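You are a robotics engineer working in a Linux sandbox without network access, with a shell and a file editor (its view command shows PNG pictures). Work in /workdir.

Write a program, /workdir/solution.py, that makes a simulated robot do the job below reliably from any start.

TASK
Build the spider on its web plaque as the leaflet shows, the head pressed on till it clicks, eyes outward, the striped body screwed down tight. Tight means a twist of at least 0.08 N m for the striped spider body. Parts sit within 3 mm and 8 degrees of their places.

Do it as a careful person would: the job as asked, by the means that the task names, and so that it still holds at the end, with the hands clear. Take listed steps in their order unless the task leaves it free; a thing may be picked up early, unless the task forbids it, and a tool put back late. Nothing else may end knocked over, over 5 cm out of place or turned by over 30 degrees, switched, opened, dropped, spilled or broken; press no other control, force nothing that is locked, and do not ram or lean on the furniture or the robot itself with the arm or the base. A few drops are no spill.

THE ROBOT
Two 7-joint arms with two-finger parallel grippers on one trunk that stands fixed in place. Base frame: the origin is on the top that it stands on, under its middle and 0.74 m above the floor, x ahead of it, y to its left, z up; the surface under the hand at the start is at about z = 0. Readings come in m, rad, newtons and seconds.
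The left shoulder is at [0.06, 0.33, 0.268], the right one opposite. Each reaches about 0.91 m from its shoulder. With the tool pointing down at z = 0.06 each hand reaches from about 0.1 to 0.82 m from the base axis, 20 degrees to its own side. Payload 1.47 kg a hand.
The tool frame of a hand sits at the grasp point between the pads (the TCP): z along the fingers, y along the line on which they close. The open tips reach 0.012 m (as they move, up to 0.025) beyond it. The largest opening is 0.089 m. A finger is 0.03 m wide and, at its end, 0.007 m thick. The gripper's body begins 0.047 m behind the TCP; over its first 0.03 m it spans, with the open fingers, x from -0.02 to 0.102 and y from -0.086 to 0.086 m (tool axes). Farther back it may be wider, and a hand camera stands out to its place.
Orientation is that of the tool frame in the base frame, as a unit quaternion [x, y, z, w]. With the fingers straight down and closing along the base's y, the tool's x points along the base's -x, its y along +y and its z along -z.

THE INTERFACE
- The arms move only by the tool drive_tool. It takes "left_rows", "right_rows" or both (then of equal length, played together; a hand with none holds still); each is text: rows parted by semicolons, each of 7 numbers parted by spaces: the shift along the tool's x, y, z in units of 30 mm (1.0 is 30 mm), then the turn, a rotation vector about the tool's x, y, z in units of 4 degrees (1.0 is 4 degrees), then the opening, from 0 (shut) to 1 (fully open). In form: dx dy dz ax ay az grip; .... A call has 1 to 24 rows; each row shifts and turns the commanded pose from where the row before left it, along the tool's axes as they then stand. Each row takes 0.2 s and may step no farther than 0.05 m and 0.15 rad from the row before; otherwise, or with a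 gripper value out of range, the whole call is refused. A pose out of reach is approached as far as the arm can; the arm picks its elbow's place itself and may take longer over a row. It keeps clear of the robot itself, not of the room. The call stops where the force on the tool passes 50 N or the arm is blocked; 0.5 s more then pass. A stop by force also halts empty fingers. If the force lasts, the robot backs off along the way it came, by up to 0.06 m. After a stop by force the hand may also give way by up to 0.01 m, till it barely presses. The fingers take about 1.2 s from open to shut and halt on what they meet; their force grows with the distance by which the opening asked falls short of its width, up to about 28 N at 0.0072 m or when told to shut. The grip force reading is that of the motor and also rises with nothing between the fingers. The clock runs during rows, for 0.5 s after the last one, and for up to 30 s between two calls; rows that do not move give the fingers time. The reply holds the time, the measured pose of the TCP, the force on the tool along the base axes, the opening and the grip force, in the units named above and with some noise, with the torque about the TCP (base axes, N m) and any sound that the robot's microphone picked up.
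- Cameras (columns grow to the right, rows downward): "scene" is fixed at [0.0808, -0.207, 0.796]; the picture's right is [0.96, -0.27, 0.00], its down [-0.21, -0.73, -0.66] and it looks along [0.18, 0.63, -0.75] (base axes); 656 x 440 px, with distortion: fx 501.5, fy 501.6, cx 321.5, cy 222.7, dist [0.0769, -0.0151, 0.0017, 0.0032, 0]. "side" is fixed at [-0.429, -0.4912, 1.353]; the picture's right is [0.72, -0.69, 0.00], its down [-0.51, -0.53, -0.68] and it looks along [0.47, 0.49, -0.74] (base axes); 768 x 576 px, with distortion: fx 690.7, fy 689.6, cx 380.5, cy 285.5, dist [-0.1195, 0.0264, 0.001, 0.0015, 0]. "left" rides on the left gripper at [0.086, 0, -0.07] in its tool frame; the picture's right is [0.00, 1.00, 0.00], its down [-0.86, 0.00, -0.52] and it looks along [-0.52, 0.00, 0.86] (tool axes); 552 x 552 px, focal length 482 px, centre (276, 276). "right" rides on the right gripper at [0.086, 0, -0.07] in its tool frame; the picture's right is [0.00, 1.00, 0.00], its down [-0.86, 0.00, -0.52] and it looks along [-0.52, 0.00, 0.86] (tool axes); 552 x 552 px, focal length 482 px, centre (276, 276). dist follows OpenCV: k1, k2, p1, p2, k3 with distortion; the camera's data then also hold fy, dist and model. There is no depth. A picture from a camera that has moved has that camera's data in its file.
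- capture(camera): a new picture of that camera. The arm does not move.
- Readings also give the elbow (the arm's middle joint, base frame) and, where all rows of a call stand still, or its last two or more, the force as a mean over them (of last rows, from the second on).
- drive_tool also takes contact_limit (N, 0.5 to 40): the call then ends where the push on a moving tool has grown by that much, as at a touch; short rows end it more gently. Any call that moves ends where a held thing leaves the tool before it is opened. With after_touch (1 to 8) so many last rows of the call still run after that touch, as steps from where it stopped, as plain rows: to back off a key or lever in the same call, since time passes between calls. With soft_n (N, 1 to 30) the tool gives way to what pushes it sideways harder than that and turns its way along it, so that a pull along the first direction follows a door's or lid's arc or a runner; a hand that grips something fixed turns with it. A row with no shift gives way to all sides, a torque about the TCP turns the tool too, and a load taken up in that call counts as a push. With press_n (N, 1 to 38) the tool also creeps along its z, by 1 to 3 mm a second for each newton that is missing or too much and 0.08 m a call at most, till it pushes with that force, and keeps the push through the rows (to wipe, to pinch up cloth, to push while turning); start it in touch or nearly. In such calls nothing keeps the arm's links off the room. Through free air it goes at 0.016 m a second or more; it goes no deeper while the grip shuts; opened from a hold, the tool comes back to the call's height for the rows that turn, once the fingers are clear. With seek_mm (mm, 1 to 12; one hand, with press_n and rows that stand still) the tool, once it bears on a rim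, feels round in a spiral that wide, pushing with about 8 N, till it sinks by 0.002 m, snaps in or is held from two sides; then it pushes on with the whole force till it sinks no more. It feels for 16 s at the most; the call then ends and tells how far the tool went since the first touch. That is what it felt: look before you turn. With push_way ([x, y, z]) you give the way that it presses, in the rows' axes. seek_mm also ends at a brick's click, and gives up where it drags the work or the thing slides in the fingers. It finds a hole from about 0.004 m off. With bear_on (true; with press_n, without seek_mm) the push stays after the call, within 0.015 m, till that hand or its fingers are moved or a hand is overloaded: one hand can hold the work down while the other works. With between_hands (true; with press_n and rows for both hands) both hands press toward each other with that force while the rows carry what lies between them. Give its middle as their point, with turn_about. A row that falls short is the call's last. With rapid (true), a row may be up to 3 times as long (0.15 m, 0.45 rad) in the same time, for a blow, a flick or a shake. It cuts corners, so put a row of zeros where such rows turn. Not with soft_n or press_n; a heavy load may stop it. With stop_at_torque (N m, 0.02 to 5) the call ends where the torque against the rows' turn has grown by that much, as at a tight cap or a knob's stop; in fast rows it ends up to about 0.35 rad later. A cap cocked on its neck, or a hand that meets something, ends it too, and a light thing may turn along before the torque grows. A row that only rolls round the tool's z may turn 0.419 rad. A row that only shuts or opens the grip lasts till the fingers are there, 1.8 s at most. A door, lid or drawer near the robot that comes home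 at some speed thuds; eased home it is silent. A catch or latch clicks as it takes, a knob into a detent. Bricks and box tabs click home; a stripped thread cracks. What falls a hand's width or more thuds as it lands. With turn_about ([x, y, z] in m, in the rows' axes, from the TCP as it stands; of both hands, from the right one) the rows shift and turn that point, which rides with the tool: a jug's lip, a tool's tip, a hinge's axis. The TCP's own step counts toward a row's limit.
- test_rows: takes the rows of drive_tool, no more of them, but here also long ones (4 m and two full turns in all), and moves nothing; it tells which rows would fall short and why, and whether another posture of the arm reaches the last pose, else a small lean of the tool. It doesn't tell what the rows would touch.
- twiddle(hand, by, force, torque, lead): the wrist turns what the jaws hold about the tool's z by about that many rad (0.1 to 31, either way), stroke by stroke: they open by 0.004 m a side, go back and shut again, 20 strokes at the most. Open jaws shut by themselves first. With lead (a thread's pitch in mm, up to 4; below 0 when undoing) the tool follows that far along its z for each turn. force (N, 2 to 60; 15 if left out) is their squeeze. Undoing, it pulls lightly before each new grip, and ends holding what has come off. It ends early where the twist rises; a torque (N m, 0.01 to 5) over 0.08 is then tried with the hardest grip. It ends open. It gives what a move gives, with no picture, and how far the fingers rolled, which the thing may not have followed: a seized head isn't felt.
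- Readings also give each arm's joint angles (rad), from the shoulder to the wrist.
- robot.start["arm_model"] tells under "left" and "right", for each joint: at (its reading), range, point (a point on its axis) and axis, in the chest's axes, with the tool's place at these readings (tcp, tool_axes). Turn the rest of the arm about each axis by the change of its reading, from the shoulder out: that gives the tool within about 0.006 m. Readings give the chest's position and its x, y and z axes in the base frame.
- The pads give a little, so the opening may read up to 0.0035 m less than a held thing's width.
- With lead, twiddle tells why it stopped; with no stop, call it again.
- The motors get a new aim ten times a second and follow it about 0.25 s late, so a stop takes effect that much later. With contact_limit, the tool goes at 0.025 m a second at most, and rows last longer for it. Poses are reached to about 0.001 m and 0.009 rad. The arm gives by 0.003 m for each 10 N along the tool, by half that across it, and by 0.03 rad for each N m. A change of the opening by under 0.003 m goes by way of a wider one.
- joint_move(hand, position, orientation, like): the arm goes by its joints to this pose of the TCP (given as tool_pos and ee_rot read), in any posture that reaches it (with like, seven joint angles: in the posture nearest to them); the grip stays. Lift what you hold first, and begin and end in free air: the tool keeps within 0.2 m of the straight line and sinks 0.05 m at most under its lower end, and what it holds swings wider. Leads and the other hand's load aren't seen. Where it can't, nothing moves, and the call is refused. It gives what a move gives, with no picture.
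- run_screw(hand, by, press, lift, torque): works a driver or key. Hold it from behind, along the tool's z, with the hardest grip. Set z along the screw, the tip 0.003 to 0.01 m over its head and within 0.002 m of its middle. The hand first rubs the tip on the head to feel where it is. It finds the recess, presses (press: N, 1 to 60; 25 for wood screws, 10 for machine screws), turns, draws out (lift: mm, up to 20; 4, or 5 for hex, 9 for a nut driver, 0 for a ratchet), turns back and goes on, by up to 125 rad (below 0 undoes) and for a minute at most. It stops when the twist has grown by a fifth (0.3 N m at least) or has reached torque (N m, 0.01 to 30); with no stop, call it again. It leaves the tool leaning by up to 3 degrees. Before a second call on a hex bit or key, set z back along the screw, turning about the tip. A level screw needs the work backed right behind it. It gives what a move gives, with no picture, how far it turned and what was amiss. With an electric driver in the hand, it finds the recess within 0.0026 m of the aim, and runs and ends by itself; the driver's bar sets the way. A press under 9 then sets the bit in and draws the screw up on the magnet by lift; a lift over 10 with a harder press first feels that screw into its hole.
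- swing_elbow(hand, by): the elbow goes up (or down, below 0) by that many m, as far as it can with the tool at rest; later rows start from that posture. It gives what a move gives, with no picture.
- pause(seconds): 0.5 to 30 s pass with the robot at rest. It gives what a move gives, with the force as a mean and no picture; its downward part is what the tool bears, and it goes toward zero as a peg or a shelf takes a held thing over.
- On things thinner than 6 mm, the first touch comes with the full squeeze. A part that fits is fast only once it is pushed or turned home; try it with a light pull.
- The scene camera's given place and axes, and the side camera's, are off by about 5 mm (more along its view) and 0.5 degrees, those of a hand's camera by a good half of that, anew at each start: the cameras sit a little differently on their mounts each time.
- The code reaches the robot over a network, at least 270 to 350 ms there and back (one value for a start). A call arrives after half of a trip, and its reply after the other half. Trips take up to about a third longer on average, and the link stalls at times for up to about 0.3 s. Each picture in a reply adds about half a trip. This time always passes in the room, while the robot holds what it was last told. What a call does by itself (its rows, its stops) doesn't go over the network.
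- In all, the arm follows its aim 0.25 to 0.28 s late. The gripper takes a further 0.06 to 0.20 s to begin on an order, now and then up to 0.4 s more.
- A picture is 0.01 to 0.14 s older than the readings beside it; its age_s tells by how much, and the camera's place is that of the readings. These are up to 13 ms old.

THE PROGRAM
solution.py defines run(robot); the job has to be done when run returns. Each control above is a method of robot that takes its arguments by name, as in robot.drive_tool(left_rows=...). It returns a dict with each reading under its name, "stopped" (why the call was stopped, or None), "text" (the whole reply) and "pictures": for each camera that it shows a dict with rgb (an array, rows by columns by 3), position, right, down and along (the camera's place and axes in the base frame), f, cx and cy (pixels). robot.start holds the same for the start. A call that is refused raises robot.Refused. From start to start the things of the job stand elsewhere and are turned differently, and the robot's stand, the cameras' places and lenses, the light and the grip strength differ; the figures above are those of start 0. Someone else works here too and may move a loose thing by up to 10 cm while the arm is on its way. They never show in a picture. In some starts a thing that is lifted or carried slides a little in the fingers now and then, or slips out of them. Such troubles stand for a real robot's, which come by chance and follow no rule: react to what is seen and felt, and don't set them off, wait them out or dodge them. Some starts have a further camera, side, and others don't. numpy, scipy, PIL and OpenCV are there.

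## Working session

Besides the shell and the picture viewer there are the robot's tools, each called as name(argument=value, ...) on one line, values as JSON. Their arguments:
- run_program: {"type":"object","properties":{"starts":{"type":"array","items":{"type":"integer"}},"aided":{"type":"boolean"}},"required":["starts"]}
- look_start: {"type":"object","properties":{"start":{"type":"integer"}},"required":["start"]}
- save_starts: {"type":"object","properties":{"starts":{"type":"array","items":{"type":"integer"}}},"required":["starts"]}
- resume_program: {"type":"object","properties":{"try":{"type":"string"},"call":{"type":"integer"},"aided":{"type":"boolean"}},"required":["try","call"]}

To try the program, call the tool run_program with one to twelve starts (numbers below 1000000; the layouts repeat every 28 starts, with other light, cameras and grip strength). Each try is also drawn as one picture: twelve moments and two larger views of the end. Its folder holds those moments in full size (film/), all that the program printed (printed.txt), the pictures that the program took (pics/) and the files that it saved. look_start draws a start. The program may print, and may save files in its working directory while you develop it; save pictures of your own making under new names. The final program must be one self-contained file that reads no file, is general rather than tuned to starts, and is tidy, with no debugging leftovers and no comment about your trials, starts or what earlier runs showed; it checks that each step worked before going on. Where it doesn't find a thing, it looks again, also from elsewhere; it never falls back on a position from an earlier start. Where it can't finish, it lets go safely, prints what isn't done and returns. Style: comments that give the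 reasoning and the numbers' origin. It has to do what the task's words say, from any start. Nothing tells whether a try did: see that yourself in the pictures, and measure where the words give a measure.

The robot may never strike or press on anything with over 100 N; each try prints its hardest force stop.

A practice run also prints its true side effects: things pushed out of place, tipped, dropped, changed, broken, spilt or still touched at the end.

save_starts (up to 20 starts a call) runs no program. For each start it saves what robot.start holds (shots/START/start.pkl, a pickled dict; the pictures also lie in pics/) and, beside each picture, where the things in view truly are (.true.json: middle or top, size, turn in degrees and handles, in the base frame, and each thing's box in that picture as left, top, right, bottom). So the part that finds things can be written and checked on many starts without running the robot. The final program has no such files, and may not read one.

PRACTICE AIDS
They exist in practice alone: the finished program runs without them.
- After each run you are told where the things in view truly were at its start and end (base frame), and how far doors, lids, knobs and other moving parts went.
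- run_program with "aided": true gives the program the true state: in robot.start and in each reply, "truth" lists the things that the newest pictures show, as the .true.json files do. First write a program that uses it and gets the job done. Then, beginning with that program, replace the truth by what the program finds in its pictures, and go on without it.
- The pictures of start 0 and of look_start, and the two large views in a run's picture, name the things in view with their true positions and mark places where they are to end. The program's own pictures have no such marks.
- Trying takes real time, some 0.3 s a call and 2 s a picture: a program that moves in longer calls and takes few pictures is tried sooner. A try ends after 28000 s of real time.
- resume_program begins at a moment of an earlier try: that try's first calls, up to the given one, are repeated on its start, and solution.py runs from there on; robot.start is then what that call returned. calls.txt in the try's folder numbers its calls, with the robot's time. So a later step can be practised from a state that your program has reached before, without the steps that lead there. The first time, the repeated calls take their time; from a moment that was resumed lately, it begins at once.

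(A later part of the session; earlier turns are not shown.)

```bash
cd /workdir && cat src/30_fit.py src/35_parts.py
```

```text
# ---------------------------------------------------------------------------------------------------------------
# Pictures, and fitting known shapes to them
# ---------------------------------------------------------------------------------------------------------------

class Solid:
    """A convex piece of one colour."""

    def __init__(self, corners, colour):
        self.corners, self.colour = np.asarray(corners, float), colour
        self.planes = np.unique(ConvexHull(self.corners).equations.round(7), axis=0)

    def entry(self, eye, rays):
        """How far along each ray it is met; infinite where it is missed."""
        rate = rays @ self.planes[:, :3].T
        reach = -(self.planes[:, :3] @ eye + self.planes[:, 3]) / np.where(np.abs(rate) < 1e-12, 1e-12, rate)
        enter = np.where(rate < 0, reach, -np.inf).max(1)
        leave = np.where(rate >= 0, reach, np.inf).min(1)
        return np.where((enter < leave) & (enter > 0), enter, np.inf)


def prism(profile, low, high):
    """Corners of an (x, z) profile drawn out along y."""
    return [(x, y, z) for x, z in profile for y in (low, high)]


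def circle(x, y, radius, count=24):
    angles = np.arange(count) * 2 * np.pi / count
    return np.c_[x + radius * np.cos(angles), y + radius * np.sin(angles)]


def lathe(profile, count=36):
    """Corners of a (radius, z) profile turned about z."""
    return np.vstack([np.c_[circle(0, 0, r, count), np.full(count, z)] for r, z in profile])


class View:
    """One picture of a hand camera with its pose."""

    def __init__(self, picture, gap, correction=np.eye(4)):
        self.picture = picture  # log
        self.rgb = cv2.GaussianBlur(picture["rgb"].astype(np.float32), (0, 0), 0.6)
        self.focal, self.size = picture["f"], picture["rgb"].shape[0]
        self.centre = np.array([picture["cx"], picture["cy"]]) - 0.5      # pixel centres lie at whole numbers here
        axes = np.c_[picture["right"], picture["down"], picture["along"]]
        self.given = pose(picture["position"], Rotation.from_matrix(axes).as_rotvec())
        self.tool = self.given @ inverse(CAMERA_MOUNT)
        self.gap = gap
        self.correct(correction)

    def correct(self, correction):
        self.camera = self.given @ correction
        self.eye = self.camera[:3, 3]
        tip, half = fingertip(self.gap), self.gap / 2
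        self.free = np.ones((self.size, self.size), np.uint8)
        for side in (-1, 1):
            finger = [(x, side * (half + y), tip + z) for x in (-.016, .016)
                      for y, z in ((-.0003, .001), (.008, .001), (.014, -.012), (.016, -.05), (-.0003, -.05))]
            corners = self.project(apply(self.tool, finger)).astype(np.int32)
            cv2.fillConvexPoly(self.free, cv2.convexHull(corners), 0)

    def project(self, points, camera=None):
        local = apply(inverse(self.camera if camera is None else camera), points)
        return local[..., :2] / np.maximum(local[..., 2:], 1e-3) * self.focal + self.centre

    def rays(self, pixels):
        flat = (np.asarray(pixels, float) - self.centre) / self.focal
        return np.concatenate([flat, np.ones(flat.shape[:-1] + (1,))], -1) @ self.camera[:3, :3].T

    def on_level(self, pixels, z):
        rays = self.rays(pixels)
        return self.eye + rays * (z - self.eye[2]) / np.minimum(rays[..., 2:], -1e-3)

    def shows(self, pixels, border=4):
        """Whether these pixels lie in the picture and not behind the fingers."""
        inside = np.all((pixels >= border) & (pixels < self.size - border), -1)
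        at = np.clip(pixels, 0, self.size - 1).round().astype(int)
        return inside & (self.free[at[..., 1], at[..., 0]] > 0)

    def sample(self, pixels):
        flat = np.clip(pixels, 0, self.size - 1).reshape(-1, 2)
        values = [ndimage.map_coordinates(self.rgb[..., k], flat.T[::-1], order=1) for k in range(3)]
        return np.stack(values, -1).reshape(pixels.shape[:-1] + (3,))

    def across(self, pixels, normals, offsets):
        """Colours along each normal, averaged over 3 px sideways against the grain."""
        line = pixels[:, None] + offsets[None, :, None] * normals[:, None]
        sideways = (normals[:, ::-1] * [1, -1])[:, None]
        return np.mean([self.sample(line + k * sideways) for k in (-1, 0, 1)], 0)


def likeness(rgb, colour):
    """How much like this colour each pixel is.  Only ratios count, so that shadows and exposure matter little."""
    r, g, b = np.moveaxis(np.log(rgb + 6.0), -1, 0)
    return {"dark": lambda: -(r + g + b) / 3, "white": lambda: (g + b) / 2, "green": lambda: g - (2 * r + b) / 3,
            "orange": lambda: r - (g + b) / 2, "purple": lambda: b - g}[colour]()


def best_offsets(score, offsets, reach):
    """For each row, where its peak lies (near ones are preferred) and how high it is."""
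    peaks = (score[:, 1:-1] >= score[:, :-2]) & (score[:, 1:-1] > score[:, 2:]) & (np.abs(offsets[1:-1]) <= reach)
    best = (np.where(peaks, score[:, 1:-1], 0) * np.exp(-0.5 * (offsets[1:-1] / reach) ** 2)).argmax(1) + 1
    rows = np.arange(len(score))
    before, at, after = score[rows, best - 1], score[rows, best], score[rows, best + 1]
    fraction = np.clip(0.5 * (before - after) / np.minimum(before - 2 * at + after, -1e-9), -0.5, 0.5)
    return offsets[best] + fraction * (offsets[1] - offsets[0]), np.where(peaks[rows, best - 1], at, 0)


class Shape:
    """A thing made of convex solids.  It is matched by its outline and by the borders between its colours.

    The pivot is where it is held.  The spheres stand for it where clearances are worked out.
    """

    def __init__(self, solids, pivot, spheres=None):
        self.solids, self.pivot, self.spheres = solids, np.asarray(pivot, float), spheres
        self.corners = np.vstack([s.corners for s in solids])

    def spheres_at(self, T):
        return np.c_[apply(T, self.spheres[:, :3]), self.spheres[:, 3]]

    def first_hit(self, view, T, pixels):
        """Which solid each pixel shows (-1 for none), and how far off."""
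        eye, rays = apply(inverse(T), view.eye), view.rays(pixels) @ T[:3, :3]
        entry = np.array([s.entry(eye, rays) for s in self.solids])
        return np.where(np.isfinite(entry.min(0)), entry.argmin(0), -1), entry.min(0)

    def outline(self, view, T, spacing=3.0):
        """Points of the thing that lie on a visible border, the border's outward normals, and the colours within."""
        points, normals, owner = [], [], []
        for k, solid in enumerate(self.solids):
            flat = view.project(apply(T, solid.corners))
            ring = cv2.convexHull(flat.astype(np.float32), returnPoints=False).ravel()
            ring = np.r_[ring, ring[0]]
            sides = np.diff(flat[ring], axis=0)
            run = np.r_[0, np.cumsum(np.linalg.norm(sides, axis=1))]
            at = np.arange(spacing / 2, run[-1], max(spacing, run[-1] / 150))
            points.append(np.stack([np.interp(at, run, c) for c in solid.corners[ring].T], 1))
            normals.append(unit(sides[np.searchsorted(run, at) - 1][:, ::-1] * [1, -1]))
            owner.append(np.full(len(at), k))
        points, normals, owner = np.vstack(points), np.vstack(normals), np.concatenate(owner)
        pixels = view.project(apply(T, points))
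        colours = np.array([s.colour for s in self.solids] + [""])
        within, beyond = (self.first_hit(view, T, pixels + s * normals)[0] for s in (-0.7, 2.0))
        keep = (colours[within] == colours[owner]) & (colours[beyond] != colours[owner])
        keep &= view.shows(pixels) & view.shows(pixels + 2 * normals)
        return points[keep], normals[keep], colours[owner][keep]

    def match(self, view, T, reach):
        """Outline points, their normals, how far along these the picture's edge lies, and how sure that is."""
        points, normals, colours = self.outline(view, T)
        offsets = np.arange(-reach - 3, reach + 3.01, 0.5)
        rgb = view.across(view.project(apply(T, points)), normals, offsets)
        step = np.zeros(rgb.shape[:2])
        for colour in set(colours):
            like = likeness(rgb[colours == colour], colour)
            step[colours == colour, 4:-4] = like[:, :-8] - like[:, 8:]
        # The steepest change marks the edge; the colours 2 px to either side say whether it can be this thing's.
        slope = np.linalg.norm(ndimage.gaussian_filter1d(rgb, 1.2, axis=1, order=1), axis=2)
        fits = ndimage.maximum_filter1d(np.clip(step / 0.25, 0, 1), 3, axis=1)
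        level = ndimage.gaussian_filter1d(rgb.mean(2), 12, axis=1) + 15
        found, strength = best_offsets(slope / level * fits, offsets, reach)
        return points, normals, found, np.clip(strength / 0.06, 0, 1) * (strength > 0.015)


def moved(T, pivot, change):
    """T shifted and turned about a pivot, in its own axes."""
    return T @ shift(*pivot) @ pose(change[:3], change[3:]) @ shift(*-pivot)


def change_between(A, B, pivot):
    D = shift(*-pivot) @ inverse(A) @ B @ shift(*pivot)
    return np.r_[D[:3, 3], turn_of(D)]


def matches(shape, view, T, reach, blockers=()):
    """shape.match without the points that other things hide.  Gives points, normals, target pixels and weights."""
    points, normals, found, weight = shape.match(view, T, reach)
    pixels = view.project(apply(T, points))
    depth = apply(inverse(view.camera) @ T, points)[:, 2]
    keep = np.ones(len(points), bool)
    for other, place in blockers:
        for s in (-2, 2):
            keep &= other.first_hit(view, place, pixels + s * normals)[1] > depth + 0.03
    return points[keep], normals[keep], (pixels + found[:, None] * normals)[keep], weight[keep]


def fit(shape, views, T, spread, reaches=(6, 4, 2.5, 2), prior=None, blockers=()):
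    """Move T till the shape's marks lie on those in the pictures.

    `spread` tells how far the thing is expected to be from `prior`, along and about its own axes.  Returns the pose
    and the share of the marks that were found within a pixel.
    """
    prior = T if prior is None else prior
    for reach in reaches:
        found = [(view,) + matches(shape, view, T, reach, blockers) for view in views]
        weight = np.concatenate([f[4] for f in found])
        if len(weight) < 12:
            return T, 0.0

        def misses(place):
            return np.concatenate([np.sum((v.project(apply(place, p)) - at) * n, 1) for v, p, n, at, _ in found])

        for _ in range(3):
            miss = misses(T)
            J = np.stack([misses(moved(T, shape.pivot, 1e-5 * e)) - miss for e in np.eye(6)], 1) / 1e-5
            # Neighbouring marks err alike, so each counts as if it were good to 1.5 px only.
            w = weight / (1 + (miss / (0.3 * reach)) ** 2) / 1.5 ** 2
            stiff = 1 / np.square(spread)
            step = np.linalg.solve(J.T @ (J * w[:, None]) + np.diag(stiff),
                                   -J.T @ (w * miss) - stiff * change_between(prior, T, shape.pivot))
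            T = moved(T, shape.pivot, step)
    return T, float(np.mean((np.abs(misses(T)) < 1.0) * np.minimum(2 * weight, 1)))


# ---------------------------------------------------------------------------------------------------------------
# The kit.  Its sizes were measured by fitting these shapes to close pictures of the hand camera.
# ---------------------------------------------------------------------------------------------------------------

KNEE_RADIUS, KNEE_WIDTH = 7.5 * MM, 13 * MM
# The plaque's frame lies under its middle, with x toward the head's peg.
WEB_Z, WEB_RADIUS, HUB_Z, HUB_RADIUS, BOSS_Z, STUD_Z = np.array([8, 94, 20, 32, 30, 40]) * MM
SOCKET_RADIUS, SOCKET_SIDE, HEAD_PEG_X, HEAD_PEG_Z = np.array([24, 8.6, 48, 17]) * MM
# As on the leaflet: the short green legs take the middle sockets, the long orange ones those in front and behind.
SOCKETS = {"short": (78, 114, -78, -114), "long": (42, 150, -42, -150)}


def leg_shape(knee, foot, colour):
    """A bent bar with a round knee.  The frame lies under the peg, with x toward the foot; arguments in mm."""
    hip, bend, knee, half = np.array([0, 16.8]), np.array([8.7, 16.8]), np.array(knee), 3.9

    def bar(a, b):
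        angles = np.arctan2(*(b - a)[::-1]) + np.linspace(-np.pi / 2, np.pi / 2, 7)
        end = half * np.c_[np.cos(angles), np.sin(angles)]
        return np.vstack([b + end, a - end])

    along = unit([foot - knee[0], -knee[1]])
    side = half * np.array([-along[1], along[0]])
    heel = foot + half / along[1]
    toe = foot - half / along[1] + 2.6 * along[0] / along[1]
    shin = [knee + side, knee - side, (heel, 0), (toe, 2.6), (toe + 0.3, 1.3), (toe - 0.7, 0)]
    peg = [(x, z) for x in (-3.8, 3.8) for z in (0, hip[1])]
    solids = [Solid(np.array(prism(p, -4, 4)) * MM, "dark") for p in (peg, bar(hip, bend), bar(bend, knee), shin)]
    solids.append(Solid(prism(circle(*knee * MM, KNEE_RADIUS), -KNEE_WIDTH / 2, KNEE_WIDTH / 2), colour))
    joints = [np.array([x, 0, z]) * MM for x, z in ((0, 3), hip, bend, knee, (foot - 2, 3))]
    spheres = [beads(a, b, 5.3 * MM) for a, b in zip(joints, joints[1:])]
    return Shape(solids, joints[3], np.vstack(spheres + [np.r_[joints[3], 8.5 * MM]]))


def head_shape():
    """A ball on a flat foot; the eyes look along x."""
    skull = lathe(np.array([(9.6, 0), (13, 4.4), (13.9, 11.3), (13.3, 17.9), (9.8, 23.6), (5.2, 26.2), (.5, 27)]) * MM)
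    cap = lathe([(4.3 * MM * np.sin(a), 4.3 * MM * np.cos(a)) for a in np.linspace(0.25, 1.45, 5)], 16)
    eyes = [apply(shift(10.76 * MM, s * 5.23 * MM, 18.2 * MM) @ spin(z=s * 0.45) @ spin(y=1.15), cap) for s in (-1, 1)]
    return Shape([Solid(skull, "dark")] + [Solid(eye, "white") for eye in eyes], (0, 0, 12.5 * MM),
                 np.array([(0, 0, 13.2, 14.8), (10.8, 5.2, 18.2, 5.5), (10.8, -5.2, 18.2, 5.5)]) * MM)


def body_shape():
    """A ball on a flat foot, dark and orange by turns."""
    rings = np.array([(16.9, 0), (23.9, 7.1), (27.1, 15.4), (27.1, 18.4), (26.9, 24.5), (25.7, 27.4), (24.1, 30.6),
                      (20.7, 35.5), (16, 38.5), (12.8, 40.2), (1, 42)]) * MM
    cuts = (0, 2, 3, 5, 6, 7, 8, 10)
    return Shape([Solid(lathe(rings[a:b + 1]), "orange" if k % 2 else "dark")
                  for k, (a, b) in enumerate(zip(cuts, cuts[1:]))], (0, 0, 20 * MM),
                 np.c_[circle(0, 0, 7, 8), np.full((8, 2), (20.5, 21))] * MM)


# Radius and height of the middle of each of the body's bands.
BODY_BANDS = np.array([(24.6, 9), (27.1, 16.9), (27, 23), (24.9, 29), (22.4, 33), (18.3, 37), (9, 40.8)]) * MM
SHAPES = {"short": leg_shape((24.1, 29.9), 46.6, "green"), "long": leg_shape((30.1, 34.8), 59.4, "orange"),
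          "head": head_shape(), "body": body_shape()}
NAMES = {"short": "short leg", "long": "long leg", "head": "head", "body": "body"}


def socket_seat(degrees):
    return spin(z=degrees * DEG) @ shift(SOCKET_RADIUS, 0, WEB_Z)


HEAD_SEAT, BODY_SEAT = shift(HEAD_PEG_X, 0, WEB_Z), shift(z=BOSS_Z)


class Web:
    """The plaque, matched by its thin white lines: twelve spokes and three rings that sag between them."""

    pivot = np.array([0, 0, WEB_Z])

    def __init__(self):
        self.hub = Shape([Solid(lathe([(r, WEB_Z), (r, z)]), "grey") for r, z in
                          ((HUB_RADIUS + MM, HUB_Z), (13 * MM, BOSS_Z), (5 * MM, STUD_Z))], self.pivot)
        points, ahead = [], []
        for k in range(12):
            spoke = np.array([np.cos((15 + 30 * k) * DEG), np.sin((15 + 30 * k) * DEG), 0])
            for r in np.array([39, 43, 47, 58, 62, 66, 76, 80, 84]) * MM:        # between the crossings
                points.append(r * spoke)
                ahead.append((r + 0.1 * MM) * spoke)
            for r in np.array([52.8, 70.4, 88.0]) * MM:
                for t in np.linspace(-10, 10, 7) * DEG:
                    for out, u in ((points, t), (ahead, t + 0.001)):
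                        out.append(apply(spin(z=30 * k * DEG + u), [r * (1 - 0.158 * np.cos(6 * u)), 0, 0]))
        self.points, self.ahead = np.array(points) + self.pivot, np.array(ahead) + self.pivot

    def match(self, view, T, reach):
        pixels = view.project(apply(T, self.points))
        normals = unit((view.project(apply(T, self.ahead)) - pixels)[:, ::-1] * [1, -1])
        keep = view.shows(pixels, 8) & (self.hub.first_hit(view, T, pixels)[0] < 0)
        offsets = np.arange(-reach - 5, reach + 5.01, 0.5)
        green = view.across(pixels[keep], normals[keep], offsets)[..., 1]
        green = ndimage.gaussian_filter1d(green, 2.0, axis=1)
        # A line is brighter than the ground 3.5 px to both of its sides.
        ridge = np.log(green + 8) - np.log(np.maximum(np.roll(green, 7, 1), np.roll(green, -7, 1)) + 8)
        bulge = -np.gradient(np.gradient(ndimage.gaussian_filter1d(green, 2.0, axis=1), axis=1), axis=1)
        found, _ = best_offsets(np.maximum(bulge, 0) * (ndimage.maximum_filter1d(ridge, 5, axis=1) > 0.08), offsets, reach)
        strength = ridge[np.arange(len(found)), np.round((found - offsets[0]) * 2).astype(int)]
        return self.points[keep], normals[keep], found, np.clip(strength / 0.2, 0, 1) * (strength > 0.08)


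WEB = Web()


def calibrate(views, plaque):
    """The camera's true place on its mount and the plaque's pose, from views of the web from several sides."""
    def unpack(x):
        return pose(x[:3], x[3:6]), upright(x[6], x[7], 0, x[8])

    x = np.r_[np.zeros(6), plaque[:2, 3], heading(plaque)]
    # In each picture the web is first found on its own, wherever the faulty mount makes it seem to lie.
    seeming = [fit(WEB, [view], plaque, [.006] * 3 + [.02, .02, .05], (14, 9, 5, 3))[0] for view in views]
    for _ in range(2):
        found = [matches(WEB, view, T, 2.5) for view, T in zip(views, seeming)]

        def misses(x):
            correction, T = unpack(x)
            return np.concatenate([np.sqrt(w) * np.sum((view.project(apply(T, p), view.given @ correction) - at) * n, 1)
                                   for view, (p, n, at, w) in zip(views, found)] + [x[:3] / 0.005, x[3:6] / 0.005])

        result = least_squares(misses, x, loss="soft_l1", f_scale=0.5, x_scale=1e-3, max_nfev=30)
        x = result.x
        correction, plaque = unpack(x)
        for view in views:
            view.correct(correction)
        seeming = [plaque] * len(views)
    return correction, plaque, float(np.median(np.abs(result.fun)))
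```

```bash
cd /workdir && cat src/40_find.py
```

```text
# ---------------------------------------------------------------------------------------------------------------
# Finding things in a picture
# ---------------------------------------------------------------------------------------------------------------

def from_above(view, centre, half, step, z):
    """The level z round this centre as if seen from above: colours, where they are seen, and each cell's place."""
    ticks = np.arange(-half, half + step / 2, step)
    x, y = np.meshgrid(centre[0] + ticks, centre[1] + ticks)
    places = np.stack([x, y, np.full_like(x, z)], -1)
    pixels = view.project(places)
    return cv2.remap(view.rgb, pixels.astype(np.float32), None, cv2.INTER_LINEAR), view.shows(pixels), places


def table_steps(views, axis, measure):
    """Over the table top in cells of 4 mm: how well the colours 6 mm before and after each cell show a given step."""
    total, count = 0, 0
    for view in views:
        rgb, seen, places = from_above(view, (0.4, 0.3), 0.8, 4 * MM, 0.0)
        before, after = (np.mean([np.roll(rgb, s * k, 1 - axis) for k in (1, 2)], 0) for s in (1, -1))
        seen = ndimage.minimum_filter(seen & (np.linalg.norm(places - view.eye, axis=2) < 0.75), 5)
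        total, count = total + np.clip(measure(before, after), 0, 1) * seen, count + seen
    return total / np.maximum(count, 1), count > 0, places


def find_wall(views):
    """The y of the wall at the table's left end, where the wood gives way to something greyer; or None."""
    step, seen, places = table_steps(views, 1, lambda a, b: (likeness(a, "orange") - likeness(b, "orange")) / 0.1)
    on_table = seen & (places[..., 0] > 0) & (places[..., 0] < 0.68) & (places[..., 1] > SHOULDER["left"][1] + 0.1)
    length = on_table.sum(1)
    score = ndimage.gaussian_filter1d((step * on_table).sum(1) / (length + 10), 1.0)
    return places[score.argmax(), 0, 1] if score.max() > 0.35 else None


def find_leaflets(views):
    """Poses of the leaflets: their lower edges are lines of their width along which the wood gives way to paper."""
    step, seen, places = table_steps(views, 0, lambda a, b: np.minimum(
        (likeness(a, "orange") - likeness(b, "orange")) / 0.15, (likeness(b, "white") - likeness(a, "white")) / 0.25))
    votes = np.where(seen, step - 0.35, 0).astype(np.float32)
    half = round(LEAFLET_WIDTH / 2 / (4 * MM))
    across, along = np.meshgrid(np.arange(-10, 11), np.arange(-half, half + 1))
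    turns = np.arange(-8, 8.1, 1) * DEG
    lines = [np.maximum(1 - np.abs(across + along * np.tan(a)), 0).astype(np.float32) for a in turns]
    score = np.array([cv2.filter2D(votes, -1, line, borderType=cv2.BORDER_CONSTANT) for line in lines])
    score *= (places[..., 0] > 0.3) & (places[..., 0] < 0.68)
    found = []
    while score.max() > 12:
        a, j, i = np.unravel_index(score.argmax(), score.shape)
        found.append(upright(*places[j, i], turns[a]))
        score[:, max(j - 2 * half + 8, 0):j + 2 * half - 8] = 0
    return found


def plaque_direction(view, plaque):
    """The web repeats every 30 degrees.  Of the twelve ways, take the one that has dark sockets and a grey peg."""
    square = np.array([(x, y, HUB_Z - WEB_Z) for x in (-.003, 0, .003) for y in (-.003, 0, .003)])
    sockets = np.vstack([apply(socket_seat(a), square) for a in SOCKETS["short"] + SOCKETS["long"]])
    between = np.vstack([apply(socket_seat(a), square * [1, .4, 1]) for a in (-20, 0, 20, 60, 96, 132, 180, -132, -96, -60)])
    peg = square * [.5, .5, 0] + [HEAD_PEG_X, 0, HEAD_PEG_Z - MM]
    ways, scores = [plaque @ spin(z=30 * k * DEG) for k in range(12)], []
    for T in ways:
        dark, top, grey = (view.sample(view.project(apply(T, p))) for p in (sockets, between, peg))
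        scores.append((likeness(dark, "dark").mean() - likeness(top, "dark").mean(), -likeness(grey, "purple").mean()))
    total = np.sum((scores - np.mean(scores, 0)) / (np.std(scores, 0) + 0.01), 1)
    return ways[total.argmax()]


def find_plaque(view, blockers=()):
    """The web's pose, wherever it lies in this view, but for turns by 30 degrees; or None."""
    rgb, seen, places = from_above(view, view.on_level(view.centre, WEB_Z), 0.40, 4 * MM, WEB_Z)
    purple = np.where(seen, np.where(likeness(rgb, "purple") > 0.15, 1, -1), 0).astype(np.float32)
    radius = np.hypot(*np.mgrid[-28:29, -28:29]) * 4 * MM
    disc = ((radius > HUB_RADIUS) & (radius < WEB_RADIUS - 6 * MM)) * 1.0 - (radius > WEB_RADIUS + 4 * MM) * (radius < .112)
    score = cv2.filter2D(purple + seen * 0.5, -1, (disc - 1.0 * (radius < HUB_RADIUS - 6 * MM)).astype(np.float32))
    best = (None, 0.0)
    for _ in range(3):
        peak = np.unravel_index(score.argmax(), score.shape)
        if score[peak] < 0.25 * np.sum(disc > 0):
            break
        score[np.linalg.norm(places - places[peak], axis=2) < 0.05] = 0
        # Slide and turn the web over the thin bright lines there.
        rgb, seen, _ = from_above(view, places[peak], 0.115, MM, WEB_Z)
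        green = np.log(rgb[..., 1] + 8)
        lines = np.minimum(cv2.morphologyEx(green, cv2.MORPH_TOPHAT, np.ones((5, 5))), 0.4) * seen
        lines = cv2.GaussianBlur(lines, (0, 0), 1.3)
        turns = np.arange(0, 30, 1.5) * DEG
        cells = [np.round(apply(spin(z=a), WEB.points)[:, :2] / MM).astype(int) + 115 for a in turns]
        votes = np.array([sum(lines[j - 24:j + 25, i - 24:i + 25] for i, j in c) for c in cells])
        a, j, i = np.unravel_index(votes.argmax(), votes.shape)
        T = upright(*(places[peak][:2] + (np.array([i, j]) - 24) * MM), 0, turns[a])
        T, share = fit(WEB, [view], T, [.004, .004, .006, .01, .01, .05], (6, 4, 2.5), blockers=blockers)
        if share > best[1]:
            best = (T, share)
        if share > 0.7:
            break
    return best[0] if best[1] > 0.55 else None


def scale_at(view, point):
    """Pixels to the metre at this point."""
    return view.focal / max(apply(inverse(view.camera), point)[2], 0.05)


def beyond_wood(view, colour):
    """How much more of this colour each pixel has than the wood, which fills most of any picture."""
    like, wood = likeness(view.rgb, colour), (likeness(view.rgb, "orange") > 0.2) & (view.free > 0)
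    return (like - np.median(like[wood] if wood.any() else like)) * view.free


def colour_spots(view, colour, size, least, most):
    """Pixels in the middle of patches of this colour that are between `least` and `most` times this size across.

    Wood in shadow is more orange than wood in the light, so several thresholds are tried.
    """
    excess, found = cv2.GaussianBlur(beyond_wood(view, colour), (0, 0), 0.7), []
    for threshold in {"orange": (0.27, 0.4, 0.55), "green": (0.2, 0.35)}[colour]:
        mask = ndimage.binary_opening(excess > threshold, np.ones((2, 2))).astype(np.uint8)
        for border in cv2.findContours(mask, cv2.RETR_EXTERNAL, cv2.CHAIN_APPROX_SIMPLE)[0]:
            middle, radius = cv2.minEnclosingCircle(border)
            across = size * scale_at(view, view.on_level(middle, 0.025))
            area = cv2.contourArea(cv2.convexHull(border))
            if least < 2 * radius / across < most and area > 0.35 * (least * across) ** 2:
                found.append((area / (np.pi * radius ** 2), np.array(middle), across))
    spots = []
    for _, middle, across in sorted(found, key=lambda f: -f[0]):      # the roundest first
        if all(np.linalg.norm(middle - other) > 0.5 * across for other in spots):
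            spots.append(middle)
    return spots


def head_spots(view):
    """Pixels where a ball of the head's size is darker than what lies just outside its rim, nearly all round."""
    pixels = np.moveaxis(np.mgrid[0:view.size:2, 0:view.size:2], 0, -1)[..., ::-1]
    centres = view.on_level(pixels, SHAPES["head"].pivot[2])
    sight = unit(centres - view.eye)
    right = unit(np.cross(view.camera[:3, 1], sight))
    down = np.cross(sight, right)
    red = cv2.GaussianBlur(np.log(view.rgb[..., 0] + 6), (0, 0), 0.8)

    def ring(radius):
        return np.array([cv2.remap(red, view.project(centres + x * right + y * down).astype(np.float32), None,
                                   cv2.INTER_LINEAR, borderMode=cv2.BORDER_REPLICATE) for x, y in circle(0, 0, radius, 14)])

    inner, outer, middle = ring(11.5 * MM), ring(16.5 * MM), ring(6 * MM)
    rim = np.sort(np.clip(outer - inner, -0.1, 0.5), 0)[3:].mean(0)        # the eyes may spoil three of the fourteen
    filled = np.clip(np.median(outer, 0) - np.sort(middle, 0)[7], 0, 0.5)
    score = cv2.GaussianBlur(np.minimum(rim, filled), (0, 0), 1.0) * view.shows(pixels)
    score *= np.linalg.norm(centres - view.eye, axis=2) < 0.7
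    peaks = np.argwhere((score == ndimage.maximum_filter(score, 15)) & (score > 0.2))
    return [pixels[j, i] for j, i in sorted(peaks, key=lambda p: -score[tuple(p)])[:3]]


def spots_of(kind, view):
    """Pixels at which the pivot of a part of this kind may be."""
    if kind in SOCKETS:
        return colour_spots(view, SHAPES[kind].solids[-1].colour, 2 * KNEE_RADIUS, 0.7, 2.0)
    return head_spots(view) if kind == "head" else colour_spots(view, "orange", 54 * MM, 0.6, 1.4)


def telltale(kind, view, near):
    """A map of the picture that is high on this kind's marks, and the marks: places, outward normals, weights."""
    shape = SHAPES[kind]
    r, _, b = np.moveaxis(np.log(view.rgb + 6), -1, 0)
    if kind == "head":                    # the eyes are small, and bluer than both the head and the wood
        width = int(11 * MM * scale_at(view, near)) | 1
        look = np.minimum(cv2.morphologyEx(b, cv2.MORPH_TOPHAT, np.ones((width, width))), 0.8)
        look = cv2.morphologyEx(look, cv2.MORPH_OPEN, np.ones((width // 4 | 1,) * 2))      # without the rim's sheen
        places = np.vstack([eye.corners[16:48:2] for eye in shape.solids[1:]])
        return look, places, unit(places - shape.pivot), np.ones(len(places))
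    if kind == "body":                    # the stripes, less the dark bands between them
        bands = [(r, z, 1 if k % 2 else -1) for k, (r, z) in enumerate(BODY_BANDS)]
        places = lathe([band[:2] for band in bands], 20)
        look = np.clip(beyond_wood(view, "orange"), -0.3, 0.5)
        return look, places, unit(places - shape.pivot), np.repeat([band[2] for band in bands], 20)
    width = int(16 * MM * scale_at(view, near)) | 1          # a bar is narrow, and darker and greyer than its ground
    dents = cv2.morphologyEx(np.maximum(r, b) + 0.7 * np.abs(r - b), cv2.MORPH_BLACKHAT, np.ones((width, width)))
    places = shape.spheres[np.linalg.norm(shape.spheres[:, :3] - shape.pivot, axis=1) > 10 * MM, :3]
    return cv2.GaussianBlur(np.minimum(dents, 0.7), (0, 0), width / 10), places, 0 * places, np.ones(len(places))


def likely_poses(kind, views, centres, turns, count):
    """The best few poses, unlike each other, with the pivot at one of these centres and one of these rotations."""
    pivot, score = SHAPES[kind].pivot, 0
    for view in views:
        look, places, normals, weights = telltale(kind, view, centres[0])
        pixels = view.project(centres[:, None, None] + (places - pivot) @ turns.transpose(0, 2, 1))
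        values = ndimage.map_coordinates(look, [pixels[..., 1], pixels[..., 0]], order=1, mode="nearest")
        facing = normals @ turns.transpose(0, 2, 1) @ unit(view.eye - centres[0])
        usable = view.shows(pixels) & (facing > (0.15 if kind == "body" else -0.15))
        score = score + np.where(usable, values, 0.3 * values[usable].mean() if usable.any() else 0) @ weights
    chosen = []
    for i in np.argsort(-score.max(0)):
        if len(chosen) < count and all(np.trace(turns[i].T @ T[:3, :3]) < 1 + 2 * np.cos(25 * DEG) for T in chosen):
            T = np.eye(4)
            T[:3, :3], T[:3, 3] = turns[i], centres[score[:, i].argmax()] - turns[i] @ pivot
            chosen.append(T)
    return chosen


def around(centre, reach, step):
    """A level grid of places round a centre."""
    ticks = np.arange(-reach, reach + step / 2, step)
    return centre + np.array([(x, y, 0) for x in ticks for y in ticks])


# How far a standing part may be from a first guess.  A leg may have one end or both on a holder's 4 mm plate.
STANDING = {"short": [.005, .005, .003, .01, .06, .15], "long": [.005, .005, .003, .01, .06, .15],
            "head": [.005, .005, .002, .01, .01, .2], "body": [.005, .005, .002, .01, .01, .001]}


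def best_fit(kind, views, guesses, spread, blockers):
    """The best of the fits that start from these guesses, and the share of its outline that fits."""
    scale = scale_at(views[-1], apply(guesses[0], SHAPES[kind].pivot))
    first = float(np.clip((2 if kind == "body" else 3.5) * MM * scale, 4, 12))
    return max((fit(SHAPES[kind], views, T, spread, (first, first * 0.6, 3, 2), blockers=blockers) for T in guesses),
               key=lambda found: found[1])


def fit_resting(kind, view, spot, blockers=()):
    """The pose of a part that rests on the table with its pivot near this pixel, and the share that fits."""
    pivot, turns = SHAPES[kind].pivot, about(2, np.arange(0, 360, 4) * DEG)
    centre = view.on_level(spot, pivot[2])
    if kind == "body":
        guesses = likely_poses(kind, [view], around(centre, 14 * MM, MM), turns[:1], 1)
    elif kind == "head":
        guesses = likely_poses(kind, [view], around(centre, 7.5 * MM, 1.5 * MM), turns, 2)
        guesses += likely_poses(kind, [view], centre[None], turns, 1)
    else:                                 # from above, a leg looks much the same either way round
        guesses = likely_poses(kind, [view], around(centre, 2 * MM, 2 * MM), turns, 1)
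        guesses.append(moved(guesses[0], pivot, [0, 0, 0, 0, 0, np.pi]))
    found = [best_fit(kind, [view], guesses, STANDING[kind], blockers)]
    if kind in SOCKETS and found[0][1] < 0.7:
        for side in (-1, 1):
            guesses = likely_poses(kind, [view], around(view.on_level(spot, KNEE_WIDTH / 2), 2 * MM, 2 * MM),
                                   turns @ spin(x=side * np.pi / 2)[:3, :3], 1)
            found.append(best_fit(kind, [view], guesses, [.005, .002, .005, .06, .15, .06], blockers))
    return max(found, key=lambda f: f[1])


def fit_anyhow(kind, views, spots, blockers=()):
    """The pose of a part that lies in any way, from its pivot's pixels in several views, and the share that fits."""
    across = [np.eye(3) - np.outer(ray, ray) for ray in (unit(v.rays(spot)) for v, spot in zip(views, spots))]
    centre = np.linalg.lstsq(np.vstack(across), np.concatenate([A @ v.eye for A, v in zip(across, views)]), rcond=None)[0]
    steps, count = {"body": ((-4, 0, 4), 800), "head": ((-2.5, 0, 2.5), 4000)}.get(kind, ((0,), 30000))
    centres = centre + np.array(list(product(steps, repeat=3))) * MM
    guesses = likely_poses(kind, views, centres, Rotation.random(count, 0).as_matrix(), 5)
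    return best_fit(kind, views, guesses, [.005] * 3 + [.3] * 3, blockers)
```

```bash
cd /workdir && cat src/50_sight.py src/60_grasp.py
```

```text
# ---------------------------------------------------------------------------------------------------------------
# Looking round, and keeping track of what has been seen
# ---------------------------------------------------------------------------------------------------------------

# The leaflet's order: head, short legs, long legs, body.
SEATS = ([("head", HEAD_SEAT)] + [(kind, socket_seat(a)) for kind in ("short", "long") for a in SOCKETS[kind]]
         + [("body", BODY_SEAT)])
BODY = len(SEATS) - 1
# Least share of its outline that a part shows when it is really there; other dark things come up to about this.
LIKELY = {"short": 0.4, "long": 0.42, "head": 0.55, "body": 0.45}
HUB_SPHERES = np.vstack([np.c_[circle(0, 0, 24 * MM, 24), np.full((24, 2), (12 * MM, 9 * MM))],
                         np.c_[circle(0, 0, WEB_RADIUS - 4 * MM, 72), np.full((72, 2), 4 * MM)],
                         np.array([(0, 0, 20, 15), (0, 0, 35, 6)]) * MM])
TABLE = np.stack(np.meshgrid(np.arange(-0.04, 0.68, 0.005), np.arange(-0.25, 0.95, 0.005), [0.0]), -1)[:, :, 0]


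class Part:
    """A loose part as it was last seen."""

    def __init__(self, kind, T, share):
        self.kind, self.T, self.share = kind, T, share
        self.sightings = []               # (view, pixel of the pivot)
        self.failed = []                  # tool poses at which taking it did not work

    @property
    def centre(self):
        return apply(self.T, SHAPES[self.kind].pivot)


class Sight:
    """What the camera on the working hand has found out."""

    def __init__(self, robot, arm, room):
        self.robot, self.arm, self.room = robot, arm, room
        self.correction = np.eye(4)       # the camera's true place on its mount
        self.plaque = None
        self.loose = []
        self.seated = []                  # numbers of the SEATS that are filled
        self.bare = np.zeros(TABLE.shape[:2], bool)
        self.overviews = [View(robot.start["pictures"][h], robot.start[f"{h}_finger_gap"]) for h in ("left", "right")]
        self.measure_room()

    def measure_room(self):
        """Find the wall and the leaflets.  Till they are seen, they are taken to be as near as they can be."""
        centres, radii, _ = self.arm.chain.spheres(self.arm.q, hand_spheres(self.arm.gap))
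        self.room.wall = find_wall(self.overviews) or (centres[0, :, 1] + radii).max() + 0.025
        self.room.leaflets = find_leaflets(self.overviews)
        self.room.front = min([leaflet[0, 3] for leaflet in self.room.leaflets], default=0.45) + 0.18
        log("room", self.room.wall, [six(T) for T in self.room.leaflets])

    def mounted(self, plaque=None):
        """Shapes and poses of the parts on the plaque."""
        return [(SHAPES[SEATS[i][0]], (self.plaque if plaque is None else plaque) @ SEATS[i][1]) for i in self.seated]

    def things(self, but=None):
        """Spheres of all that stands on the table."""
        spheres = [SHAPES[p.kind].spheres_at(p.T) for p in self.loose if p is not but and p.share > LIKELY[p.kind]]
        if self.plaque is not None:
            spheres += [shape.spheres_at(T) for shape, T in self.mounted()]
            spheres.append(np.c_[apply(self.plaque, HUB_SPHERES[:, :3]), HUB_SPHERES[:, 3]])
        return np.vstack(spheres + [np.zeros((0, 4))])

    def on_plaque(self, point):
        return np.linalg.norm((point - self.plaque[:3, 3])[:2]) < WEB_RADIUS

    def look(self):
        view = View(self.robot.capture(camera=self.arm.hand)["pictures"][self.arm.hand], self.arm.gap, self.correction)
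        self.arm.anchor(view.tool)
        return view

    def look_at(self, target, distance, azimuths=(), tilt=31, aside=(0, 0)):
        """A view of the target, if it can be from about one of these directions and this tilt (degrees); or None.

        `aside` turns the camera so that the target lies so many degrees to the right of and above the middle.
        """
        self.room.things = self.things()
        back = spin(z=np.pi / 2) @ shift(z=-distance) @ spin(-aside[1] * DEG, -aside[0] * DEG)
        for farther in (0, 0.06, 0.14):
            poses = []
            for a, t in product(np.arange(12) * 30 * DEG + sum(azimuths[:1]), (-15, 0, 15, 31, 42)):
                camera = shift(*target) @ spin(z=a) @ spin(y=-t * DEG) @ DOWN @ shift(z=-farther) @ back
                if not self.room.hides(camera[:3, 3], np.asarray(target) + (0, 0, 0.01)):
                    off = min([abs(wrap(a - wanted)) for wanted in azimuths], default=0)
                    poses.append((2.5 * off + abs(t - tilt) / 12, camera @ inverse(CAMERA_MOUNT)))
            if self.arm.go(poses) is not None:
                return self.look()
        return None

    # The plaque

    def direction(self, view, web):
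        """The plaque's pose from its web's.  Once parts are on it, they tell which way it points."""
        if not self.seated:
            return plaque_direction(view, web)
        return max((web @ spin(z=30 * k * DEG) for k in range(12)), key=lambda way: sum(
            fit(shape, [view], T, [.001] * 3 + [.03] * 3, (3, 2))[1] for shape, T in self.mounted(way)[:5]))

    def track_plaque(self, view, held=()):
        """Bring the plaque's pose up to date.  False if the view does not show it about where it was."""
        T, share = fit(WEB, [view], self.plaque, [.004, .004, .001, .003, .003, .04], (12, 7, 4, 2.5),
                       prior=upright(*self.plaque[:2, 3], 0, heading(self.plaque)), blockers=self.mounted() + list(held))
        log("track", six(inverse(self.plaque) @ T), share, view=view, plaque=T, seated=list(self.seated))
        if share > 0.55:
            self.plaque = T
        return share > 0.55

    def locate_plaque(self, held=None):
        """Find the plaque afresh, and give a view of all of it.  `held` is the shape and pose of what is in the hand."""
        for attempt in range(8):
            place = self.plaque[:3, 3] + (0.08 * np.r_[circle(0, 0, 1, 3)[attempt % 3], 0] if attempt > 3 else 0)
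            view = self.look_at(place, 0.3 if attempt < 2 else 0.4, tilt=15, aside=(0, 0 if held is None else 15),
                                azimuths=(attempt * 2.0,)[:attempt])
            web = view and find_plaque(view, [] if held is None else [(held[0], view.tool @ held[1])])
            log("locate", web is not None and six(web), view=view)
            if web is not None:
                near = np.linalg.norm((web[:3, 3] - place)[:2]) < 0.04
                self.plaque = self.direction(view, web)
                if near and self.track_plaque(view, [] if held is None else [(held[0], view.tool @ held[1])]):
                    return view
        raise Trouble("the plaque is not to be found")

    def calibrate(self):
        """Find the camera's true place from three views of the web, which must stay where it is meanwhile."""
        for _ in range(4):
            views, first = [], heading(self.arm.tool) + np.pi
            way = -1 if self.arm.q[6] < 0 else 1              # the way that the wrist has room to turn
            for turn, tilt, aside in ((0, 31, (-8, 4)), (1.6, 5, (8, 4)), (3.1, 31, (0, 8))):
                view = self.look_at(self.plaque[:3, 3], 0.22, (first - way * turn,), tilt, aside)
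                web = view and find_plaque(view)
                if web is None or np.linalg.norm((web - self.plaque)[:2, 3]) > 0.02:
                    break
                views.append(view)
                self.plaque = upright(*web[:2, 3], 0, heading(web))
            else:
                correction, web, miss = calibrate(views, self.plaque)
                log("calibrated", six(correction), six(web), miss, view=views[1])
                if miss < 0.4 and np.abs(correction[:2, 3]).max() < 0.01:
                    self.correction, self.plaque = correction, self.direction(views[1], web)
                    for view in self.overviews[:1] + self.overviews[2:]:
                        view.correct(correction)
                    return
            self.locate_plaque()
        raise Trouble("the camera could not be checked against the web")

    # The loose parts

    def notice(self, view):
        """Bring the list of loose parts and the map of the bare table up to date."""
        pixels = view.project(TABLE)
        seen = view.shows(pixels) & (np.linalg.norm(TABLE - view.eye, axis=2) < 0.6)
        wood = cv2.remap(beyond_wood(view, "orange"), pixels.astype(np.float32), None, cv2.INTER_LINEAR)
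        self.bare[seen] = (wood[seen] > -0.2) & (wood[seen] < 0.4)
        known, found = list(self.mounted()), []
        for kind in ("body", "short", "long", "head"):
            shape = SHAPES[kind]
            for spot in spots_of(kind, view) if self.wanted(kind) else ():
                place = view.on_level(spot, shape.pivot[2])
                # A patch on something that is already accounted for is no further part.
                taken = [np.linalg.norm(view.project(apply(T, other.pivot)) - spot) / scale_at(view, place)
                         < (0.03 if other is SHAPES["body"] else 0.016 if kind == "head" else 0.009) for other, T in known]
                if any(taken) or self.room.hides(view.eye, place) or np.linalg.norm(place - view.eye) > 0.65:
                    continue
                part = Part(kind, *fit_resting(kind, view, spot, self.mounted()))
                part.sightings.append((view, spot))
                found.append(part)
                if part.share > LIKELY[kind]:
                    known.append((shape, part.T))
        for old in list(self.loose):
            same = [p for p in found if p.kind == old.kind and np.linalg.norm(
                p.sightings[0][1] - view.project(old.centre)) < 0.018 * scale_at(view, old.centre)]
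            plain = view.shows(view.project(old.centre + np.c_[circle(0, 0, .03, 8), np.zeros(8)])).all()
            if same:
                new = max(same, key=lambda p: p.share)
                found = [p for p in found if p not in same]
                old.sightings += new.sightings
                if plain or new.share > old.share + 0.1:
                    old.T, old.share = new.T, new.share
            elif plain and not self.room.hides(view.eye, old.centre):
                self.loose.remove(old)
        self.loose += found
        self.room.things = self.things()
        log("notice", [(p.kind, round(p.share, 2), *(p.centre * 1000).round().astype(int).tolist()) for p in self.loose if p.share > .3 and view.shows(view.project(p.centre))], view=view, loose=[(p.kind, p.T, p.share) for p in self.loose])

    def wanted(self, kind):
        """How many parts of this kind are still to be put on."""
        return sum(k == kind and i not in self.seated for i, (k, _) in enumerate(SEATS))

    def all_found(self):
        return all(sum(p.kind == kind and p.share > LIKELY[kind] for p in self.loose) >= self.wanted(kind) for kind in SHAPES)

    def sweep(self, near, distance=0.42, radius=1.0):
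        """Views that cover the table between them, from one place outward."""
        cells = TABLE[::5, ::5].reshape(-1, 3)
        away = np.linalg.norm(cells - near, axis=1)
        reach = np.linalg.norm((cells - SHOULDER[self.arm.hand])[:, :2], axis=1)
        unseen = (self.room.free(cells) > 0) & (reach > 0.08) & (reach < 0.7) & (away < radius)
        apart = np.linalg.norm(cells[:, None] - cells, axis=2)
        while unseen.sum() > 8:
            worth = (apart < 0.35 * distance) @ (unseen * np.exp(-away / 0.15))
            best = np.argmax(worth * unseen)
            unseen &= apart[best] > 0.05
            view = self.look_at(cells[best], distance, tilt=12, aside=(0, 5))
            if view:
                covered = view.shows(view.project(cells + (0, 0, 0.02)), 35) & ~self.room.hides(view.eye, cells + (0, 0, 0.02))
                unseen &= ~(covered & (np.linalg.norm(cells - view.eye, axis=1) < 1.4 * distance))
                yield view

    def survey(self):
        """Find the plaque, calibrate the camera on it, and find the parts round it."""
        # The kit lies before its leaflet, which is the one next to the wall.
        middle = np.array([0.3, max([leaflet[1, 3] for leaflet in self.room.leaflets], default=0.3), 0])
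        for view in self.sweep(middle):
            self.overviews.append(view)
            self.plaque = find_plaque(view)
            if self.plaque is not None:
                break
        else:
            raise Trouble("the plaque is not to be found")
        self.calibrate()
        for view in self.overviews[:1] + self.overviews[2:]:
            self.notice(view)
        for view in self.sweep(self.plaque[:3, 3]):
            self.overviews.append(view)
            self.notice(view)
            if self.all_found():
                break
        self.measure_room()

    def search(self, near, distance, radius=1.0):
        """Look for parts that are not where they were."""
        for view in self.sweep(np.r_[near[:2], 0], distance, radius):
            self.notice(view)
            if self.all_found():
                break

    def examine(self, part):
        """Look at a part closely, from several sides if need be.  True if its pose is then sure."""
        part.sightings = []
        sides = (heading(part.T) + np.pi,) if part.kind == "head" else ()
        for attempt in range(3):
            if part.kind in SOCKETS and attempt == 0:         # only from the side is the peg plainly unlike the foot
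                sides = (heading(part.T) + np.pi / 2, heading(part.T) - np.pi / 2)
            view = self.look_at(part.centre, 0.2, sides, aside=(0, 6))
            if view is None:
                return False
            if self.on_plaque(part.centre):
                self.track_plaque(view)
            self.notice(view)
            if part not in self.loose:
                return False
            side_on = part.kind not in SOCKETS or abs(unit(view.eye - part.centre) @ part.T[:3, 1]) > 0.25
            if part.share > 0.7 and side_on and lean(part.T) < 0.3 and not self.on_plaque(part.centre):
                return True
            if len(part.sightings) > 1:
                views, spots = zip(*part.sightings)
                again = best_fit(part.kind, views, [part.T], [.005] * 3 + [.1] * 3, self.mounted())
                part.T, part.share = max(again, fit_anyhow(part.kind, views, spots, self.mounted()), key=lambda f: f[1])
                log("anyhow", six(part.T), part.share, again[1])
                if part.share > (0.6 if attempt < 2 else 0.45):
                    return True
            facing = heading(view.tool) + np.pi
            sides = (facing + 1.8, facing - 1.8)
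        return False


# ---------------------------------------------------------------------------------------------------------------
# Ways to hold the parts
# ---------------------------------------------------------------------------------------------------------------

# Across the grip: the part's width, the opening to come down with, and the one to let go with between its neighbours.
WIDTH = {"short": KNEE_WIDTH, "long": KNEE_WIDTH, "head": 27.8 * MM, "body": 54 * MM}
OPEN = {"short": 30 * MM, "long": 30 * MM, "head": 44 * MM, "body": 72 * MM}
RELEASE = {"short": 19 * MM, "long": 19 * MM, "head": 36 * MM, "body": 64 * MM}
# The TCP stands so far above a part's pivot that the fingertips reach about 6 mm past it.
RISE = {"short": 18.5 * MM, "long": 18.5 * MM, "head": 17.5 * MM, "body": 16.5 * MM}
# What a detour by way of a free spot on the table costs, in the units of a posture's strain.
DETOUR = 7.0


class Grasp:
    """The tool's pose in a part's frame as the fingers come down (`at`) and once they have shut (`held`)."""

    def __init__(self, cost, at, held=None, direct=False):
        self.cost, self.at, self.held = cost, at, at if held is None else held
        self.direct = direct              # whether the part can be put in its place when held so


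def leg_grasps(kind):
    """By the knee's flat sides, or, if the leg lies on one of these, by its round ones."""
    knee, out = shift(*SHAPES[kind].pivot), []
    for pitch, flip in product(range(-180, 180, 15), (0, 1)):
        # The pads sit 7 mm toward the foot, where the neighbouring legs are farther off.  Unflipped, the camera sees the peg.
        held = spin(y=pitch * DEG) @ shift(7 * MM, 0, RISE[kind]) @ spin(z=flip * np.pi) @ DOWN
        for roll in (0, -14, 14, -27, 27):                    # the pads square the light leg up as they shut
            out.append(Grasp(1.5 * flip + abs(roll) / 12, knee @ spin(x=roll * DEG) @ held, knee @ held, abs(pitch) <= 30))
    for side, roll in product((-1, 1), (35, 45)):
        # Square to the line that halves the knee's bend, and with the tips just short of the bars.
        tips = spin(y=6.5 * DEG) @ shift(0, -side * 3 * MM) @ spin(x=side * roll * DEG)
        at = knee @ tips @ shift(0, -side * 7 * MM, 22.5 * MM) @ spin(z=side * np.pi / 2) @ DOWN
        out.append(Grasp(6.0, at))
    return out


def ball_grasps(kind):
    """Across the widest ring of the head or the body."""
    middle, out = shift(*SHAPES[kind].pivot), []
    for yaw, pitch, roll, off in product(range(0, 360, 30), range(-180, 180, 15), (0, -20, 20), (0, -7, 7)):
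        at = middle @ spin(z=yaw * DEG) @ spin(y=pitch * DEG) @ spin(x=roll * DEG) @ shift(off * MM, 0, RISE[kind]) @ DOWN
        cost = abs(roll) / 15 + abs(off) / 7
        if kind == "body":
            out.append(Grasp(cost, at, direct=pitch == roll == off == 0))
        else:                             # by the cheeks, 2 mm off the hub; best with the camera before the eyes
            cost += {180: 0, 0: 1.5}.get(yaw, 1 if yaw % 180 in (30, 150) else 3)
            out.append(Grasp(cost, shift(2 * MM) @ at, direct=yaw % 180 == 0 and roll == 0 and abs(pitch) <= 15))
    return out


GRASPS = {kind: leg_grasps(kind) if kind in SOCKETS else ball_grasps(kind) for kind in SHAPES}


def slant(tool):
    """Angle between the fingers and straight down."""
    return np.pi - lean(tool)


def levelled(T, pivot, angle=np.pi):
    """T turned about the pivot toward upright by the shortest way, by this angle at the most."""
    axis = np.cross(T[:3, 2], (0, 0, 1)) + 1e-9 * T[:3, 1]
    centre = apply(T, pivot)
    return shift(*centre) @ pose(turn=unit(axis) * min(lean(T), angle)) @ shift(*-centre) @ T
```

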